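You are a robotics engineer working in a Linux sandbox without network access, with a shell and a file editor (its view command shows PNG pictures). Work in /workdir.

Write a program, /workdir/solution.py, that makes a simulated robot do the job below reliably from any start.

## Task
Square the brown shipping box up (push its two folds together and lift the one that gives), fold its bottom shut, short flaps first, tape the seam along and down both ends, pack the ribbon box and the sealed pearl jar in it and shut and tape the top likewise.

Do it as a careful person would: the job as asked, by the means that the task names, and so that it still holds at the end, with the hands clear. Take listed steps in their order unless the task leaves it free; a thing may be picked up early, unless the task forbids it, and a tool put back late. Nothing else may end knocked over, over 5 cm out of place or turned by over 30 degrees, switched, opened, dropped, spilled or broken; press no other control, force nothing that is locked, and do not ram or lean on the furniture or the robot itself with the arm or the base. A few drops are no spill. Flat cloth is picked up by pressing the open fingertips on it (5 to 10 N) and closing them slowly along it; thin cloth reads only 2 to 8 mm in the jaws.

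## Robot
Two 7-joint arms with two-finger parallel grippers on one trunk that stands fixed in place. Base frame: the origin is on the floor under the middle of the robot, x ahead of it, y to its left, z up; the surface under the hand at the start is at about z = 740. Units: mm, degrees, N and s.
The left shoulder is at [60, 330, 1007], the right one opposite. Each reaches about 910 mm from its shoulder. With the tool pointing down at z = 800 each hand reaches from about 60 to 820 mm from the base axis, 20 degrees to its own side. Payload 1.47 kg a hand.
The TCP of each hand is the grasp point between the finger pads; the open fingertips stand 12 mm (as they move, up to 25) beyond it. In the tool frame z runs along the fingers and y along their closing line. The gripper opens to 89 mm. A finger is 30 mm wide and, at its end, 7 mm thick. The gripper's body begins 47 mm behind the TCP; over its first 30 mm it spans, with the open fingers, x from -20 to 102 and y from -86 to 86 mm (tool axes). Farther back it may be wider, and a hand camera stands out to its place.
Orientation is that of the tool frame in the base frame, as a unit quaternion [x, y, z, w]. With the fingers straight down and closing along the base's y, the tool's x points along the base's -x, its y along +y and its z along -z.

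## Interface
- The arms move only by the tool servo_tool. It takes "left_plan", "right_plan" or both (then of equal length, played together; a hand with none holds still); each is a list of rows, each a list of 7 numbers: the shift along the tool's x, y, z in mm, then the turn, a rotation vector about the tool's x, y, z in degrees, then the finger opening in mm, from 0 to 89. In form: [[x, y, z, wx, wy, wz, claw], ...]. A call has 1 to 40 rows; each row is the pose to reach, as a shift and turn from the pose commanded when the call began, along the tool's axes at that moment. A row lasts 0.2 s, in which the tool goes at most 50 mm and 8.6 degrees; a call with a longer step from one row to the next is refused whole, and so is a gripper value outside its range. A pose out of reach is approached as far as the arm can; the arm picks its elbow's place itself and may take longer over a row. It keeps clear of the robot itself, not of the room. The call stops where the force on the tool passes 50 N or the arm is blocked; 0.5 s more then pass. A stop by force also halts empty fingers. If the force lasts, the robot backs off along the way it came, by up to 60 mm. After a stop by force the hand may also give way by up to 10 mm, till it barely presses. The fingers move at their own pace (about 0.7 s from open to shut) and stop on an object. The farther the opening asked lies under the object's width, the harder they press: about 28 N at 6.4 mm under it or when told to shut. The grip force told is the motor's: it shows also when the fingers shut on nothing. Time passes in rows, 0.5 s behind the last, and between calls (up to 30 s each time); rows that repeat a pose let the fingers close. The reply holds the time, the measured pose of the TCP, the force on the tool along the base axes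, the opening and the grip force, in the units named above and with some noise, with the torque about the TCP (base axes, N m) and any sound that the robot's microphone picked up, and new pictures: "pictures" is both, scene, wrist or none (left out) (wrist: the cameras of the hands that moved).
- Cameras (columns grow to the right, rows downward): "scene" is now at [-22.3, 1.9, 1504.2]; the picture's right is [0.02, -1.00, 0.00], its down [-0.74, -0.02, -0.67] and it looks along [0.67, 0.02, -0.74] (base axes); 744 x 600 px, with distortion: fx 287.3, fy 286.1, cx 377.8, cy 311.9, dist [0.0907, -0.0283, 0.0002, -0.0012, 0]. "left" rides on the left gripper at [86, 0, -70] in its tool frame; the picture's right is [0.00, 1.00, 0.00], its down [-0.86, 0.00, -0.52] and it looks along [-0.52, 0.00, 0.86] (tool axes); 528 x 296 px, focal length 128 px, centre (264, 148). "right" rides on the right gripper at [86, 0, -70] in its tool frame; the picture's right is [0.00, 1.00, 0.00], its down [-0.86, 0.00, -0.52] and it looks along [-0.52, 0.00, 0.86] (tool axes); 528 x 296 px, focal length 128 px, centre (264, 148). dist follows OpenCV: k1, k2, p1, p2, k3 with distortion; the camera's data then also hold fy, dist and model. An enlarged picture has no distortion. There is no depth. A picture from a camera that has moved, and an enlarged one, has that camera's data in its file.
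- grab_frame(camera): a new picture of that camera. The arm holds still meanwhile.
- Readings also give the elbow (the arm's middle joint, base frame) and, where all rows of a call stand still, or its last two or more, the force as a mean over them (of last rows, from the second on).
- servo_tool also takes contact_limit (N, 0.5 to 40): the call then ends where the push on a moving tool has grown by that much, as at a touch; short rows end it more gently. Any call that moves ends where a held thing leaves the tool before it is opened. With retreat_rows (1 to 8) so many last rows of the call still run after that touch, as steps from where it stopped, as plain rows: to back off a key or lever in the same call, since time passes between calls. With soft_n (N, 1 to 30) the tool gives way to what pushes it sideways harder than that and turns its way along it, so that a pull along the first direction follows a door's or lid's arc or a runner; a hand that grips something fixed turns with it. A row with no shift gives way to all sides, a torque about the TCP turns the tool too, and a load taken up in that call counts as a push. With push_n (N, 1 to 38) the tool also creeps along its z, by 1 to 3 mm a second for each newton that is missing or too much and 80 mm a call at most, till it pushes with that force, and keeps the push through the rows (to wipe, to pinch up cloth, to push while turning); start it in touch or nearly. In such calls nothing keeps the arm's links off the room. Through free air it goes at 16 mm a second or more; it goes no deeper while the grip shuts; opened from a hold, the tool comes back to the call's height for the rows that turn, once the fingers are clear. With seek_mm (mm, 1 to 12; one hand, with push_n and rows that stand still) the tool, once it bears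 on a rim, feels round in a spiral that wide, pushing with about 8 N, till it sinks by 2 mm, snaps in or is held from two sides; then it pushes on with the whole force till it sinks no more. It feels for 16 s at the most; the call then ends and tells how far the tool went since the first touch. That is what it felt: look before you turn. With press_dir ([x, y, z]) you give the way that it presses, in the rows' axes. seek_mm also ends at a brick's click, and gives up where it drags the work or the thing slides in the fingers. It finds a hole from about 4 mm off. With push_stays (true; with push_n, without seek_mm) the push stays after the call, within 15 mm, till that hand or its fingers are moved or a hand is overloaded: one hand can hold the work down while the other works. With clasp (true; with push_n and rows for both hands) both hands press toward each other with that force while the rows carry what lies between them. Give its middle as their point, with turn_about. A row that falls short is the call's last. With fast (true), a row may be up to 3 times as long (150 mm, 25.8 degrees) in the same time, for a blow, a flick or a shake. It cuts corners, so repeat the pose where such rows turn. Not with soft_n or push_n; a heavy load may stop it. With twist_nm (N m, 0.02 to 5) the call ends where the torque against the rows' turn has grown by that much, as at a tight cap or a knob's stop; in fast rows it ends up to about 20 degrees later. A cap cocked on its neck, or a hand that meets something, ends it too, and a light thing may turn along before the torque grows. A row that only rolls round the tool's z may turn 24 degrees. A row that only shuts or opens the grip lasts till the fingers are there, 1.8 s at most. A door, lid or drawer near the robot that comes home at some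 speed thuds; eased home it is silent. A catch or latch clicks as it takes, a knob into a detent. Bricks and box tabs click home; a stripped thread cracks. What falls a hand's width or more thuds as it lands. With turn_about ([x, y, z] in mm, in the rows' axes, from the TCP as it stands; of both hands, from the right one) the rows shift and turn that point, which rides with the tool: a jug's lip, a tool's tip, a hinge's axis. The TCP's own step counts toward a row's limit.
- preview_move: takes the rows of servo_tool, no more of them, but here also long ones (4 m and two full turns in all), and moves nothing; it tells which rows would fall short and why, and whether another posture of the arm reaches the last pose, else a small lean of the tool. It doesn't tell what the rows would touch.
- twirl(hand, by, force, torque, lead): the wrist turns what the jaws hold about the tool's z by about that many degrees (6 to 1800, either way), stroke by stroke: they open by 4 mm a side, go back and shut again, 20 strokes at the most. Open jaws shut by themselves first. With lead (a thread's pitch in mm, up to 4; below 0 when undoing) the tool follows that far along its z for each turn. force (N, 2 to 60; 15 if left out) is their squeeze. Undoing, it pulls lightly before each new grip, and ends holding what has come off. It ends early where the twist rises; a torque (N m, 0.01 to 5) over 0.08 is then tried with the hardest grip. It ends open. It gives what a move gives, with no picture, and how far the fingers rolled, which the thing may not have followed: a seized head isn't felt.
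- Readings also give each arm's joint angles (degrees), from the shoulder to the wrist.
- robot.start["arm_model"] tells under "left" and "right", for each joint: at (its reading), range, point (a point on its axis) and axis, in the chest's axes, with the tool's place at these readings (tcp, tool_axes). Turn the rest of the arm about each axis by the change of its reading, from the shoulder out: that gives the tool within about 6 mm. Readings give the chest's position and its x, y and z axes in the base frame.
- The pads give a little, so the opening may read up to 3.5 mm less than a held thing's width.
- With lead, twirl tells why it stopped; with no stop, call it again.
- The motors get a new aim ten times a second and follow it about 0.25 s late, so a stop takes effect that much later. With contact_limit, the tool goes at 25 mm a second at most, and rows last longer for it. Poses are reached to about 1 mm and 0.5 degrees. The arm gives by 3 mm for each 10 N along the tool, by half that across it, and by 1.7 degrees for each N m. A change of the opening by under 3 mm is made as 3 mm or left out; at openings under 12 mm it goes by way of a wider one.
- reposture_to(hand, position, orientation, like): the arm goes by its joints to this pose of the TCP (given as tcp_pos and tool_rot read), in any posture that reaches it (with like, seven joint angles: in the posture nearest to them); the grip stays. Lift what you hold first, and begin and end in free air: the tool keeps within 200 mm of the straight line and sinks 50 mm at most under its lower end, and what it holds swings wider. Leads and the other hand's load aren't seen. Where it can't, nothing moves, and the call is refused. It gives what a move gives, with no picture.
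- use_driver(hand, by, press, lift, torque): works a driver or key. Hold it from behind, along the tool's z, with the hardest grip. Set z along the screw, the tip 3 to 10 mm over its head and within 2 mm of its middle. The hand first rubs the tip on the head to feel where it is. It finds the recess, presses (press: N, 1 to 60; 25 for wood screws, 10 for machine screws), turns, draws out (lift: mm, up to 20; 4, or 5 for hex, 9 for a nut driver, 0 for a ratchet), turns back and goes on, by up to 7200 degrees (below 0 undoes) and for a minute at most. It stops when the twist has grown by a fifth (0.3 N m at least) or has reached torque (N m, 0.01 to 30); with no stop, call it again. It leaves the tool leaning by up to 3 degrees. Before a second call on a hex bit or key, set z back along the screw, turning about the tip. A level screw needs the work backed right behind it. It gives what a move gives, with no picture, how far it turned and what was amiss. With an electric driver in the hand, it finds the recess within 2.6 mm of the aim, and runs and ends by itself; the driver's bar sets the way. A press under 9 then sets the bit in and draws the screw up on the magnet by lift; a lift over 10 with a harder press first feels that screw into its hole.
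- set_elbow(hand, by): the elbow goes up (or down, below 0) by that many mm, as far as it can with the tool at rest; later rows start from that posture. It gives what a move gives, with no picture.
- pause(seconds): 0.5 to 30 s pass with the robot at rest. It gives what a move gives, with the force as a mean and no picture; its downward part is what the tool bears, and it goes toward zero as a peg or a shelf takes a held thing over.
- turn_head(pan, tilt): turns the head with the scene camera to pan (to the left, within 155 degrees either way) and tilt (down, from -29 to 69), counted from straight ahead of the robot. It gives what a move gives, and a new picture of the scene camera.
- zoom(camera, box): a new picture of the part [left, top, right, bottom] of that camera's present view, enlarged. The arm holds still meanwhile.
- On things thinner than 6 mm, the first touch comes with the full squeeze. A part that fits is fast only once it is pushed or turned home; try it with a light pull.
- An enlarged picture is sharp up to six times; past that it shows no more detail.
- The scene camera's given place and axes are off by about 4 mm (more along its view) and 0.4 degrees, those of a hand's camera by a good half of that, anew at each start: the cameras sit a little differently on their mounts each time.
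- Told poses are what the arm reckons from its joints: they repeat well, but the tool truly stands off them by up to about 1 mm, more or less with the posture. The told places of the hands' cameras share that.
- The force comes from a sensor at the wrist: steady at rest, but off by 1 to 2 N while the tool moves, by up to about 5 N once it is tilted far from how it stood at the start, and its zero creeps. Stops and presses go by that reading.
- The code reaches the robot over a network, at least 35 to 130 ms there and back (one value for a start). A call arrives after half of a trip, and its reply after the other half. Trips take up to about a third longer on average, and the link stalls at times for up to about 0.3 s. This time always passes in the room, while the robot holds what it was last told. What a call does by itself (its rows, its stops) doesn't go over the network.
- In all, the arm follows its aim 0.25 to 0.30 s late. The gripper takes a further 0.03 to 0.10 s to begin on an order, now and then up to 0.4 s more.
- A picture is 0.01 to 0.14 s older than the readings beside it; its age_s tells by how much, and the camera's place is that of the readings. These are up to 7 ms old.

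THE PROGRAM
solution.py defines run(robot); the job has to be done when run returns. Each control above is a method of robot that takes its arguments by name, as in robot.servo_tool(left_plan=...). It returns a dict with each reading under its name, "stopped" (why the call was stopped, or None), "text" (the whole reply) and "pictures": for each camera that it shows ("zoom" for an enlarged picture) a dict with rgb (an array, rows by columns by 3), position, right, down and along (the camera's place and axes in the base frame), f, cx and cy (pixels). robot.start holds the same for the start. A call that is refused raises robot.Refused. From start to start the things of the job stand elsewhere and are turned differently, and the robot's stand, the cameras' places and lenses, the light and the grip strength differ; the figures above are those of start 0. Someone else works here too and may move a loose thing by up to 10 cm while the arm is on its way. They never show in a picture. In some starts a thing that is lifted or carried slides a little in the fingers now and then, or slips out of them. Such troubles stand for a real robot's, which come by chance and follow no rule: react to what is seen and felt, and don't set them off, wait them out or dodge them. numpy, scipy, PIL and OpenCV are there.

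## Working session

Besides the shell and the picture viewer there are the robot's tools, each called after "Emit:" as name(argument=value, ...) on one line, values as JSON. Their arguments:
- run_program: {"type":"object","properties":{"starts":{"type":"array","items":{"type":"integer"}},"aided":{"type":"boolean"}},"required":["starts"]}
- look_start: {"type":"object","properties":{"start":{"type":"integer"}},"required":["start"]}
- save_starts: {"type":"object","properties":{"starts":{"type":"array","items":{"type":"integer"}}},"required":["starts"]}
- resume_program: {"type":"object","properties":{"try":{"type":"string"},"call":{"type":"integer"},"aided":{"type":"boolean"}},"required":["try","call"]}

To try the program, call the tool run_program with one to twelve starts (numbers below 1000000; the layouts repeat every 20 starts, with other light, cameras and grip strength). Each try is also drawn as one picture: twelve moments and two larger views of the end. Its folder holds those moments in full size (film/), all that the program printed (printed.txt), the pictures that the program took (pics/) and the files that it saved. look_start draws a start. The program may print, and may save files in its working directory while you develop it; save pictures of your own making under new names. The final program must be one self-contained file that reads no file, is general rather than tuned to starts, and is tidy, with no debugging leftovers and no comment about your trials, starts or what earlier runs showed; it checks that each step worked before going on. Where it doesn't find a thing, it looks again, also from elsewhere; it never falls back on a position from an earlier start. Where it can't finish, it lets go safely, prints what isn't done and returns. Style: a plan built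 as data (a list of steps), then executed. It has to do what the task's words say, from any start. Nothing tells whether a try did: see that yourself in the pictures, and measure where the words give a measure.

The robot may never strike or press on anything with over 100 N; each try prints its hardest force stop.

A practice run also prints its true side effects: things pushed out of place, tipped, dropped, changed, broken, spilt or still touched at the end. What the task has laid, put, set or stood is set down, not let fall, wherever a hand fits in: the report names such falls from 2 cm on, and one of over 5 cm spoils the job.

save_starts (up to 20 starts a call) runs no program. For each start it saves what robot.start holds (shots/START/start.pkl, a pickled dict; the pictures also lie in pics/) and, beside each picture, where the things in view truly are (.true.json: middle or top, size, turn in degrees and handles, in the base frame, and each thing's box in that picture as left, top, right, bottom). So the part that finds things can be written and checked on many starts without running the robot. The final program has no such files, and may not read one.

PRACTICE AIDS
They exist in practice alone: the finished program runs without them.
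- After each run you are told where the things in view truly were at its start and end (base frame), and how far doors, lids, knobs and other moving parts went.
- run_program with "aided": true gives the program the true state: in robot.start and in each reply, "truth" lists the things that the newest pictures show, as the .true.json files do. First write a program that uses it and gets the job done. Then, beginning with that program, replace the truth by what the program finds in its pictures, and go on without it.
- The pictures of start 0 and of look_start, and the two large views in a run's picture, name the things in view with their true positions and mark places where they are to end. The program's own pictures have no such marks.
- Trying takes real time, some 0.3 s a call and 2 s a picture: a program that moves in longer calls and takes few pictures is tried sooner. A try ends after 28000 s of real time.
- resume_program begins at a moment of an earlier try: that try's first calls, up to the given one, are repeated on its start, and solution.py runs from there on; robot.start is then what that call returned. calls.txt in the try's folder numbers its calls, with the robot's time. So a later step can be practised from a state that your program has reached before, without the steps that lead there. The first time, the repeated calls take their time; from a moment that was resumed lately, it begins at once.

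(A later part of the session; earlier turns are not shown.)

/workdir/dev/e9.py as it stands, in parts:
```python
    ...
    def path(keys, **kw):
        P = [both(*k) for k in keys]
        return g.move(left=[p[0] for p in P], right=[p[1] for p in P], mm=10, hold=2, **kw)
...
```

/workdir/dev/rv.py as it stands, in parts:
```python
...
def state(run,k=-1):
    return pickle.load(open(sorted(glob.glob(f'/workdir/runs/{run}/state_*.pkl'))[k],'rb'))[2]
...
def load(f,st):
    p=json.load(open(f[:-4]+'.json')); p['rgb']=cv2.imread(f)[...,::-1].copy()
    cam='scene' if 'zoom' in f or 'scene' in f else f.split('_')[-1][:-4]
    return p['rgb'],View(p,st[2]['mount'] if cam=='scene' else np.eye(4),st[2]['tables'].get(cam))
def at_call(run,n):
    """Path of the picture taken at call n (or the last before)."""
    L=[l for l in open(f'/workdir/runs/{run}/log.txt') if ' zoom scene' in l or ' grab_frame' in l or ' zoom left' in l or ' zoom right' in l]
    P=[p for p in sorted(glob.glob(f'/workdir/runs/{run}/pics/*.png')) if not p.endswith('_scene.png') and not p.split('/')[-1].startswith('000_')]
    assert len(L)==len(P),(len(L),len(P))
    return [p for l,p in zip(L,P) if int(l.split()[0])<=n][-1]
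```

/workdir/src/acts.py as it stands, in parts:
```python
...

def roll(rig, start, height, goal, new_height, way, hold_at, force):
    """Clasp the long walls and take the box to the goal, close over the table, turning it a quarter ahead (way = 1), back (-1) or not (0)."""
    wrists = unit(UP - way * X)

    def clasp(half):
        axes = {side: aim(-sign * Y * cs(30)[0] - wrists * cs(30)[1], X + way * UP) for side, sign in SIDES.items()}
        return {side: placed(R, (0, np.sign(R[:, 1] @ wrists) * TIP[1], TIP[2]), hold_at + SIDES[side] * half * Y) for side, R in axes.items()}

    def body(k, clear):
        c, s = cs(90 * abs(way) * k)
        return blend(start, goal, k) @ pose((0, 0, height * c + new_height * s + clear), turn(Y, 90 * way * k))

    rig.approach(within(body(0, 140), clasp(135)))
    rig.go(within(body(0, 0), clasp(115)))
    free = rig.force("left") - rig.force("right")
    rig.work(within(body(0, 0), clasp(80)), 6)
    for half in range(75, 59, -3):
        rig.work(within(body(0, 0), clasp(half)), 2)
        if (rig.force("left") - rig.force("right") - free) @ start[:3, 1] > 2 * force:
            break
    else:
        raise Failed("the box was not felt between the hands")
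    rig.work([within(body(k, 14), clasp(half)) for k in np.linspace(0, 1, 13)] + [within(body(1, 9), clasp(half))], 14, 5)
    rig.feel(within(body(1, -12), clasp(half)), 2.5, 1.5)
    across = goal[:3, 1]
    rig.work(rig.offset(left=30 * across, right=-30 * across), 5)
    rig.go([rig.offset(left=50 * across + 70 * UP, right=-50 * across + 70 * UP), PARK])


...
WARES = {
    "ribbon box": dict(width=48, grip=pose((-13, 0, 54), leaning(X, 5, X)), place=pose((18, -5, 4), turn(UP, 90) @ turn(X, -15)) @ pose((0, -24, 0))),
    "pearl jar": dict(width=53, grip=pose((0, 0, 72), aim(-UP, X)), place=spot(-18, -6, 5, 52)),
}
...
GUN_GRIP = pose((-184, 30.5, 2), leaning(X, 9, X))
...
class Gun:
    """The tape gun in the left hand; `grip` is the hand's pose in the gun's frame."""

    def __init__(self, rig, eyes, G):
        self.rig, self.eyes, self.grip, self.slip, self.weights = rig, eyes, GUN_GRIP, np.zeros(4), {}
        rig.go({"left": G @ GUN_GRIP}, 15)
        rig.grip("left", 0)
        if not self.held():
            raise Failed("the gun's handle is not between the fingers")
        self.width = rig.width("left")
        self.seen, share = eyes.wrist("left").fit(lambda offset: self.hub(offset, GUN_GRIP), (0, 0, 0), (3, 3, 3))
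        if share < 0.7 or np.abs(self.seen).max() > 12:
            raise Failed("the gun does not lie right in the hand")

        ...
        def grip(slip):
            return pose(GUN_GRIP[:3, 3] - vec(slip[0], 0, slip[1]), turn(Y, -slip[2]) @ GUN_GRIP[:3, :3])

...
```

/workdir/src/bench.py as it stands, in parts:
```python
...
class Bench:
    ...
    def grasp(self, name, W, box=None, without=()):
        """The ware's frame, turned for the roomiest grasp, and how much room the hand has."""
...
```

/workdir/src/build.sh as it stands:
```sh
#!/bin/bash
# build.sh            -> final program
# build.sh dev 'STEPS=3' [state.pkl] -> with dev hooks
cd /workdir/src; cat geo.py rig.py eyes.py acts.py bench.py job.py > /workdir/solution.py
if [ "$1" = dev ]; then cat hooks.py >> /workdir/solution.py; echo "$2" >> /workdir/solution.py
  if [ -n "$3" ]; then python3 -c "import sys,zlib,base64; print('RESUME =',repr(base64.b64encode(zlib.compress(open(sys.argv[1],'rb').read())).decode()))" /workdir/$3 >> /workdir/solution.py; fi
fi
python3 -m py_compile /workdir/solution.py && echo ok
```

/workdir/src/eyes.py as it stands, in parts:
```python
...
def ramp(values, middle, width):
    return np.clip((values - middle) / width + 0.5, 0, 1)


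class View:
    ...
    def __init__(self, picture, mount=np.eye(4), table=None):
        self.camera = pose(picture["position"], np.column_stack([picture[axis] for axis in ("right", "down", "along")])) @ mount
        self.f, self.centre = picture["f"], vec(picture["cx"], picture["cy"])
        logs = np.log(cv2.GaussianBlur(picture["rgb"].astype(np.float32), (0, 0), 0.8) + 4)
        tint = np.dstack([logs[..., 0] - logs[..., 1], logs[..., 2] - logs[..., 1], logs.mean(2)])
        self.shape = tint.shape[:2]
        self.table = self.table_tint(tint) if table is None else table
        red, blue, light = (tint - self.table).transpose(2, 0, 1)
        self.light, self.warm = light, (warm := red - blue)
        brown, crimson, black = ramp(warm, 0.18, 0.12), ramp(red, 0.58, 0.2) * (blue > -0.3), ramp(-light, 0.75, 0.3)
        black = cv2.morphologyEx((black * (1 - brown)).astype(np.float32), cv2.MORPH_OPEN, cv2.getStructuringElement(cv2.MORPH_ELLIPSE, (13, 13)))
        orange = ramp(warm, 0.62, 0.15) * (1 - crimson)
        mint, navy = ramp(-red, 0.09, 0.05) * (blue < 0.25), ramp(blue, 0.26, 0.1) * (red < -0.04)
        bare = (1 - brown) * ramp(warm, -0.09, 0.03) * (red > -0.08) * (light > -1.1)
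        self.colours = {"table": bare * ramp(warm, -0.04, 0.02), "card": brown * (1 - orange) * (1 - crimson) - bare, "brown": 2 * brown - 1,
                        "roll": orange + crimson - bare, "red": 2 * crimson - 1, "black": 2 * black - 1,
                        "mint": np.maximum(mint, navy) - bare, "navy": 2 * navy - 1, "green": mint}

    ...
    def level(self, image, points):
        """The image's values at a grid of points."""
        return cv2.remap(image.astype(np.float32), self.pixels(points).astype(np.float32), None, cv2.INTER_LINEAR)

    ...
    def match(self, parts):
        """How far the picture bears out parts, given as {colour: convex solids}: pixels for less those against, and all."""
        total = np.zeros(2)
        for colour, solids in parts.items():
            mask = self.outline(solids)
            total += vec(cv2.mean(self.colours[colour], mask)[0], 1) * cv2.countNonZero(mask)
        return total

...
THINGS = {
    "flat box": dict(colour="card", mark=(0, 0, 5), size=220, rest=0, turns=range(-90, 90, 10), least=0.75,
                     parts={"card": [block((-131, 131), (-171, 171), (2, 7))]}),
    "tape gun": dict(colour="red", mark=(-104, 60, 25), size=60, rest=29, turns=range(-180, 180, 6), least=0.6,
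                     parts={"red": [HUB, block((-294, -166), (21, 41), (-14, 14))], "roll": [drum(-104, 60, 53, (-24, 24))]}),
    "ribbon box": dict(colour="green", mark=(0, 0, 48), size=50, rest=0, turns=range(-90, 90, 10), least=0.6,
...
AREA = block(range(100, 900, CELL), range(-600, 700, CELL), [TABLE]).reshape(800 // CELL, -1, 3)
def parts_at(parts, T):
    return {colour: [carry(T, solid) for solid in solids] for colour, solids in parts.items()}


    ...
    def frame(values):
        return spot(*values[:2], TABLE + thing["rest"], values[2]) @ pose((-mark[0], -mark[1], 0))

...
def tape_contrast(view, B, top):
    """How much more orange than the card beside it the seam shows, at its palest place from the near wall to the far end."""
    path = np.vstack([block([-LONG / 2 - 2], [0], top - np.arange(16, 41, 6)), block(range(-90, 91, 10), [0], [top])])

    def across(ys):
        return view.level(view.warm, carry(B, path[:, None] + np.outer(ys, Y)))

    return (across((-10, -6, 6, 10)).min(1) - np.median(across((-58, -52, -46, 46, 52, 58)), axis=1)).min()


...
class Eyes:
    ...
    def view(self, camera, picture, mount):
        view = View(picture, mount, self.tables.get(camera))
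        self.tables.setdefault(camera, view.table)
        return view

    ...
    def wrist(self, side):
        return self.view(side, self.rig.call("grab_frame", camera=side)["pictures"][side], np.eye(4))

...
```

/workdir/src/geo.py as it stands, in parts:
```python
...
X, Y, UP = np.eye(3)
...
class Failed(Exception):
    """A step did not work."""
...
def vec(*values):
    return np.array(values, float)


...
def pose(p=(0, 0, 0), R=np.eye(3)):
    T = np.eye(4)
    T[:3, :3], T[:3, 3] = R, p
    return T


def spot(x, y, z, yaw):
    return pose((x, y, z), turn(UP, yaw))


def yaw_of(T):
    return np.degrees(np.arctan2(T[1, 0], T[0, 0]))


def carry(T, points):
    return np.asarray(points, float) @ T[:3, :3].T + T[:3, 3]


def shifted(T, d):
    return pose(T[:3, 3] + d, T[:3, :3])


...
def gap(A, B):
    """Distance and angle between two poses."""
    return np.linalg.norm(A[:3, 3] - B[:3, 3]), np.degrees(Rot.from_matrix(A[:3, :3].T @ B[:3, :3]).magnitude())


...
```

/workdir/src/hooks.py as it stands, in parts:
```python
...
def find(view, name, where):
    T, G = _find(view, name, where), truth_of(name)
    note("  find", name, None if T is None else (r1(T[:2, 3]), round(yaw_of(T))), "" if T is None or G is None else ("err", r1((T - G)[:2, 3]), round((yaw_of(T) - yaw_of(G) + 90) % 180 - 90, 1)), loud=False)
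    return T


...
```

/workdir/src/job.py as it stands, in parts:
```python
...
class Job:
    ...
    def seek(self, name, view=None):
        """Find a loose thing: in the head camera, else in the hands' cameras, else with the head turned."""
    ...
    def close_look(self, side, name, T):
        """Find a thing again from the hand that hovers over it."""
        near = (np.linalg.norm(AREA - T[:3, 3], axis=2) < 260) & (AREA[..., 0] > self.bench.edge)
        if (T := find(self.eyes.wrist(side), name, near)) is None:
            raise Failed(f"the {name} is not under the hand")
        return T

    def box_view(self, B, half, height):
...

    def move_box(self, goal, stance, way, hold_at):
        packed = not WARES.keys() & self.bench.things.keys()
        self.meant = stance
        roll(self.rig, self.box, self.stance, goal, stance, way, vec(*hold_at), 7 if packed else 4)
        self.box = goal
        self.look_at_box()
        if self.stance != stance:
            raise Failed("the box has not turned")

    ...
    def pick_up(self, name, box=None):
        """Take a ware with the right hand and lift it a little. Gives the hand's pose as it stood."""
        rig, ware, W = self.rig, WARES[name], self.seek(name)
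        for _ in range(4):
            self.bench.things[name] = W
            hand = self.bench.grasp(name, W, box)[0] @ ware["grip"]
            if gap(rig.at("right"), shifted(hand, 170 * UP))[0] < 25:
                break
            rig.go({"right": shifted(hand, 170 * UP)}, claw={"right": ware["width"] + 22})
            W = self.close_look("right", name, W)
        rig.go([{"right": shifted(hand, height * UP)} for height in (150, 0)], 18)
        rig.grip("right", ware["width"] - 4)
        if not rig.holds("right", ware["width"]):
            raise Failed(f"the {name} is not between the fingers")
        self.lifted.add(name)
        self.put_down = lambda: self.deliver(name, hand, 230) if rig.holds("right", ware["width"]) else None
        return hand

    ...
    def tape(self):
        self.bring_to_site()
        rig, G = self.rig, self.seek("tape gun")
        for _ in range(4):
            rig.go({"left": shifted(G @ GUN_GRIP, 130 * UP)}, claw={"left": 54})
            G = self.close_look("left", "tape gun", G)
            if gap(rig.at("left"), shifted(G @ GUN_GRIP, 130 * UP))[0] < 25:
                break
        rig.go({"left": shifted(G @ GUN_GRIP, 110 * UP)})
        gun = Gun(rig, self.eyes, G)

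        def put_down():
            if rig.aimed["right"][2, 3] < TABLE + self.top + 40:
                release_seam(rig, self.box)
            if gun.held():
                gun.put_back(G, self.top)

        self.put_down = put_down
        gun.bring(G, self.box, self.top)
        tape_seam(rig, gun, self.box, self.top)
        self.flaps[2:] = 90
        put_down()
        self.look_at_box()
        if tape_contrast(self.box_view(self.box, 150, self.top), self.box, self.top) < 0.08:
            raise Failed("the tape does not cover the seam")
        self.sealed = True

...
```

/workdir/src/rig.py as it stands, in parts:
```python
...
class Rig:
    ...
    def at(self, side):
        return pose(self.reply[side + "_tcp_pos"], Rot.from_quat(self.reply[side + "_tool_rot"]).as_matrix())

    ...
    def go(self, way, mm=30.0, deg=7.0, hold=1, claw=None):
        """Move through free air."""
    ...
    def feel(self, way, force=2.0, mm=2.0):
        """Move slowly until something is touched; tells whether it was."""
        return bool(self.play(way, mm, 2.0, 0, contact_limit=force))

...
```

```bash
cd /workdir
python3 - <<'E'
import re
def sub(f,a,b):
    s=open(f).read(); assert s.count(a)==1,(f,a,s.count(a)); open(f,'w').write(s.replace(a,b))
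sub('src/eyes.py','''        self.light, self.warm = light, (warm := red - blue)
        brown, crimson, black = ramp(warm, 0.18, 0.12), ramp(red, 0.58, 0.2) * (blue > -0.3), ramp(-light, 0.75, 0.3)
''','''        self.light, self.red, warm = light, red, red - blue
        brown, crimson, black = ramp(warm, 0.18, 0.12), ramp(red + np.minimum(blue, 0), 0.36, 0.16), ramp(-light, 0.75, 0.3)
''')
sub('src/eyes.py','''    """How much more orange than the card beside it the seam shows, at its palest place from the near wall to the far end."""''',
'''    """How much redder or glossier than the card beside it the seam shows, at its palest place from the near wall to the far end."""''')
sub('src/eyes.py','''        return view.level(view.warm, carry(B, path[:, None] + np.outer(ys, Y)))

    return (across((-10, -6, 6, 10)).min(1) - np.median(across((-58, -52, -46, 46, 52, 58)), axis=1)).min()
''','''        return view.level(view.red + 0.25 * view.light, carry(B, path[:, None] + np.outer(ys, Y))).mean(1)

    return (np.minimum(across((-12, -9, -6)), across((6, 9, 12))) - across((-44, -40, -36, 36, 40, 44))).min()
''')
E
grep -n "warm" src/*.py | grep -v "^src/devx\|^src/x"
cat > dev/tc3.py <<'E'
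from rv import *
import re
for d in sorted(glob.glob('/workdir/runs/04[78]_start*')):
    run=d.split('/')[-1]; st=state(run)
    L=open(d+'/log.txt').read().splitlines()
    last=None; first=False; out=[]; prev=None
    for l in L:
        if '== ' in l and 'tape the' in l: first=l.split()[2]!=prev; prev=l.split()[2]
        m=re.match(r' *(\d+)   box ([\d.]+) \(\d+, \[([-\d.]+), ([-\d.]+)\], \(([-\d.]+)\)',l)
        if m:
            last=(int(m[1]),float(m[2]),spot(float(m[3]),float(m[4]),740,float(m[5])))
        if (m and first) or 'tape contrast' in l:
            n=int(l.split()[0]); rgb,v=load(at_call(run,n),st)
            out.append(('T' if 'contrast' in l else 'b')+'%.3f'%tape_contrast(v,last[2],last[1]+64))
            first=False
    print(run,*out)
E
dev/py dev/tc3.py
```

```text
src/eyes.py:31:        self.light, self.red, warm = light, red, red - blue
src/eyes.py:32:        brown, crimson, black = ramp(warm, 0.18, 0.12), ramp(red + np.minimum(blue, 0), 0.36, 0.16), ramp(-light, 0.75, 0.3)
src/eyes.py:34:        orange = ramp(warm, 0.62, 0.15) * (1 - crimson)
src/eyes.py:36:        bare = (1 - brown) * ramp(warm, -0.09, 0.03) * (red > -0.08) * (light > -1.1)
src/eyes.py:37:        self.colours = {"table": bare * ramp(warm, -0.04, 0.02), "card": brown * (1 - orange) * (1 - crimson) - bare, "brown": 2 * brown - 1,
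047_start1 b-0.585 T0.120
047_start11 b-0.550 T0.112 T0.106 T0.099
047_start12 b-0.825 T0.094
047_start2 b-0.795 T0.142
047_start3 b-0.520 T0.141
047_start5 b-0.657 T0.124
047_start6 b-0.820
047_start8 b-0.708 T0.130
048_start1 b-0.600 T0.120 b-0.624 T0.110
048_start10 b-0.688 T0.139 b-0.687 T0.101 T0.108 T0.095
048_start12 b-0.810 T0.102 b-0.853 T0.119
048_start13 b-0.568 T0.128 b-0.720 T0.125
048_start14 b-0.639 T0.126 b-0.711 T0.128
048_start15 b-0.901 T0.099 T0.088
048_start6 b-0.870 T0.071 b-0.815 T0.096
048_start7 b-0.724 T0.115 b-0.714 T0.113
048_start8 b-0.717 T0.129 b-0.779 T0.138
048_start9 b-0.794 T0.127 b-0.898 T0.087
```

```bash
cd /workdir && cat > dev/gf.py <<'E'
from rv import *
import re
for d in sorted(glob.glob('/workdir/runs/04[8]_start*'))+sorted(glob.glob('/workdir/runs/047_start*')):
    run=d.split('/')[-1]; st=state(run); out=[]
    L=open(d+'/log.txt').read().splitlines()
    for i,l in enumerate(L):
        m=re.match(r" *(\d+)   find tape gun \(\[([-\d.]+), ([-\d.]+)\], ([-\d]+)\) \('err', \[([-\d.]+), ([-\d.]+)\], \(([-\d.]+)",l)
        if m and len(out)<5:
            n=int(m[1]); x,y,w,ex,ey,ew=map(float,m.groups()[1:]); f=at_call(run,n)
            if 'zoom' in f and out and out[-1][0]=='z': continue
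            rgb,v=load(f,st); T=find(v,'tape gun',(AREA[...,0]>200)&(AREA[...,1]>150))
            G=spot(x-ex,y-ey,769,w-ew)
            if T is None: out.append('NONE'); continue
            a,b=v.match(parts_at(THINGS['tape gun']['parts'],T))
            e=(T@GUN_GRIP-G@GUN_GRIP)[:2,3]
            out.append(f[-8]+' %.0f,%.0f,%.1f s%.2f |'%(*e,yaw_of(T)-yaw_of(G),a/b))
    print(run,*out)
E
dev/py dev/gf.py
```

```text
048_start1 z -1,1,-0.5 s0.93 | l -1,-1,0.2 s0.85 | z -1,1,-0.1 s0.93 | l 0,2,-0.9 s0.85 |
048_start10 z -1,-1,0.3 s0.91 | l 3,4,-0.7 s0.86 | z -1,-1,-0.2 s0.92 | l 3,2,-0.3 s0.85 | z -0,2,-0.9 s0.92 |
048_start12 z -0,1,-1.4 s0.90 | l 4,1,-0.9 s0.85 | z -0,-0,-0.6 s0.89 | l 5,1,-0.1 s0.86 |
048_start13 z -3,-1,-1.0 s0.93 | l 3,3,-0.4 s0.90 | z -3,-1,-0.9 s0.92 | l 3,2,-0.7 s0.90 |
048_start14 z 1,0,-0.5 s0.93 | l -1,4,-0.8 s0.83 | z -1,1,-0.7 s0.92 | l -2,4,-0.7 s0.83 |
048_start15 z 1,2,-1.0 s0.91 | l 0,3,-1.7 s0.78 | z 1,3,-1.0 s0.91 | l -0,1,-0.9 s0.79 |
048_start6 z 2,2,-0.9 s0.92 | l -3,3,-0.3 s0.87 | z 2,2,-1.1 s0.91 | l -3,2,-0.5 s0.87 |
048_start7 z -3,1,-0.4 s0.91 | l -1,2,-0.4 s0.84 | z -3,-1,-0.0 s0.92 | l 0,3,-1.2 s0.84 |
048_start8 z -0,0,-0.1 s0.91 | l -1,0,0.6 s0.87 | z -1,0,0.2 s0.91 | l -0,2,0.4 s0.87 |
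048_start9 z -3,1,-1.2 s0.89 | l 3,6,-1.0 s0.87 | z -3,-1,-0.4 s0.89 | l 3,6,-0.9 s0.87 |
047_start1 z 2,2,-0.8 s0.94 | l 1,2,-0.9 s0.84 |
047_start11 z -0,0,-0.9 s0.91 | l 2,6,-1.0 s0.85 | z -0,-2,0.2 s0.91 | l 2,5,-0.8 s0.85 | z -1,-1,-0.3 s0.92 |
047_start12 z 0,2,-1.5 s0.90 | l 4,2,-1.1 s0.86 | z -1,2,-1.9 s0.89 | l 4,3,-1.8 s0.86 | z 0,1,-0.7 s0.89 |
047_start2 z 0,2,-1.4 s0.92 | l 4,4,-0.1 s0.87 |
047_start3 z -2,1,-0.9 s0.91 | l 1,2,-0.7 s0.86 |
047_start5 z -1,-1,-1.3 s0.91 | l 0,2,-0.8 s0.85 |
047_start6 z 1,2,-1.2 s0.92 | l -4,2,-0.2 s0.87 | z 2,1,-0.2 s0.92 | l -1,4,-0.7 s0.87 | z 1,3,-1.6 s0.91 |
047_start8 z -0,1,-0.1 s0.92 | l -1,1,0.5 s0.87 | z -1,1,-0.0 s0.91 | l 0,2,0.4 s0.88 |
```

```bash
cd /workdir && cat > dev/ed.py <<'E'
def sub(f,a,b):
    f='/workdir/src/'+f
    s=open(f).read(); assert s.count(a)==1,(f,a,s.count(a)); open(f,'w').write(s.replace(a,b))
E
cat > dev/t.py <<'E'
from ed import sub
sub('acts.py','way, hold_at, force):','way, hold_at):')
sub('acts.py','for half in range(75, 59, -3):','for half in range(74, 59, -2):')
sub('acts.py','@ start[:3, 1] > 2 * force:','@ start[:3, 1] > 13:')
sub('job.py','''        packed = not WARES.keys() & self.bench.things.keys()
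''','')
sub('job.py','vec(*hold_at), 7 if packed else 4)','vec(*hold_at))')
sub('job.py','''        near = (np.linalg.norm(AREA - T[:3, 3], axis=2) < 260) & (AREA[..., 0] > self.bench.edge)
        if (T := find(self.eyes.wrist(side), name, near)) is None:
            raise Failed(f"the {name} is not under the hand")
        return T
''','''        near = (np.linalg.norm(AREA - T[:3, 3], axis=2) < 260) & (AREA[..., 0] > self.bench.edge) & ~self.bench.fixed
        found = find(self.eyes.wrist(side), name, near)
        return self.seek(name) if found is None else found

    def reach(self, side, name, grip, opening):
        """Bring the open fingers round a loose thing, watching on the way down that it stays put. Gives its frame."""
        rig, T, mark = self.rig, self.seek(name), THINGS[name]["mark"]
        for _ in range(4):
            hand = grip(T)
            for height in (160, 65):
                rig.go({side: shifted(hand, height * UP)}, claw={side: opening})
                now = self.close_look(side, name, T)
                if np.linalg.norm(carry(now, mark) - carry(T, mark)) > 14:
                    break
            else:
                if rig.feel({side: hand}, 4.0, 5.0):
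                    raise Failed(f"the fingers met something at the {name}")
                return T
            rig.go({side: shifted(hand, 160 * UP)})
            T = now
        raise Failed(f"the {name} does not stay put")
''')
sub('job.py','''        """Take a ware with the right hand and lift it a little. Gives the hand's pose as it stood."""
        rig, ware, W = self.rig, WARES[name], self.seek(name)
        for _ in range(4):
            self.bench.things[name] = W
            hand = self.bench.grasp(name, W, box)[0] @ ware["grip"]
            if gap(rig.at("right"), shifted(hand, 170 * UP))[0] < 25:
                break
            rig.go({"right": shifted(hand, 170 * UP)}, claw={"right": ware["width"] + 22})
            W = self.close_look("right", name, W)
        rig.go([{"right": shifted(hand, height * UP)} for height in (150, 0)], 18)
        rig.grip("right", ware["width"] - 4)
''','''        """Take hold of a ware with the right hand. Gives the hand's pose."""
        rig, ware = self.rig, WARES[name]
        self.bench.things[name] = self.reach("right", name, lambda W: self.bench.grasp(name, W, box)[0] @ ware["grip"], ware["width"] + 22)
        hand = rig.aimed["right"]
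        rig.grip("right", ware["width"] - 4)
''')
sub('job.py','''        rig, G = self.rig, self.seek("tape gun")
        for _ in range(4):
            rig.go({"left": shifted(G @ GUN_GRIP, 130 * UP)}, claw={"left": 54})
            G = self.close_look("left", "tape gun", G)
            if gap(rig.at("left"), shifted(G @ GUN_GRIP, 130 * UP))[0] < 25:
                break
        rig.go({"left": shifted(G @ GUN_GRIP, 110 * UP)})
        gun = Gun(rig, self.eyes, G)
''','''        rig, G = self.rig, self.reach("left", "tape gun", lambda G: G @ GUN_GRIP, 54)
        gun = Gun(rig, self.eyes)
''')
sub('job.py','self.top) < 0.08:','self.top) < 0.035:')
sub('acts.py','''    def __init__(self, rig, eyes, G):
''','''    def __init__(self, rig, eyes):
''')
sub('acts.py','''        rig.go({"left": G @ GUN_GRIP}, 15)
''','')
E
dev/py dev/t.py && src/build.sh dev 'STEPS=99;TRIES=3;VERBOSE=False'
```

```text
ok
```

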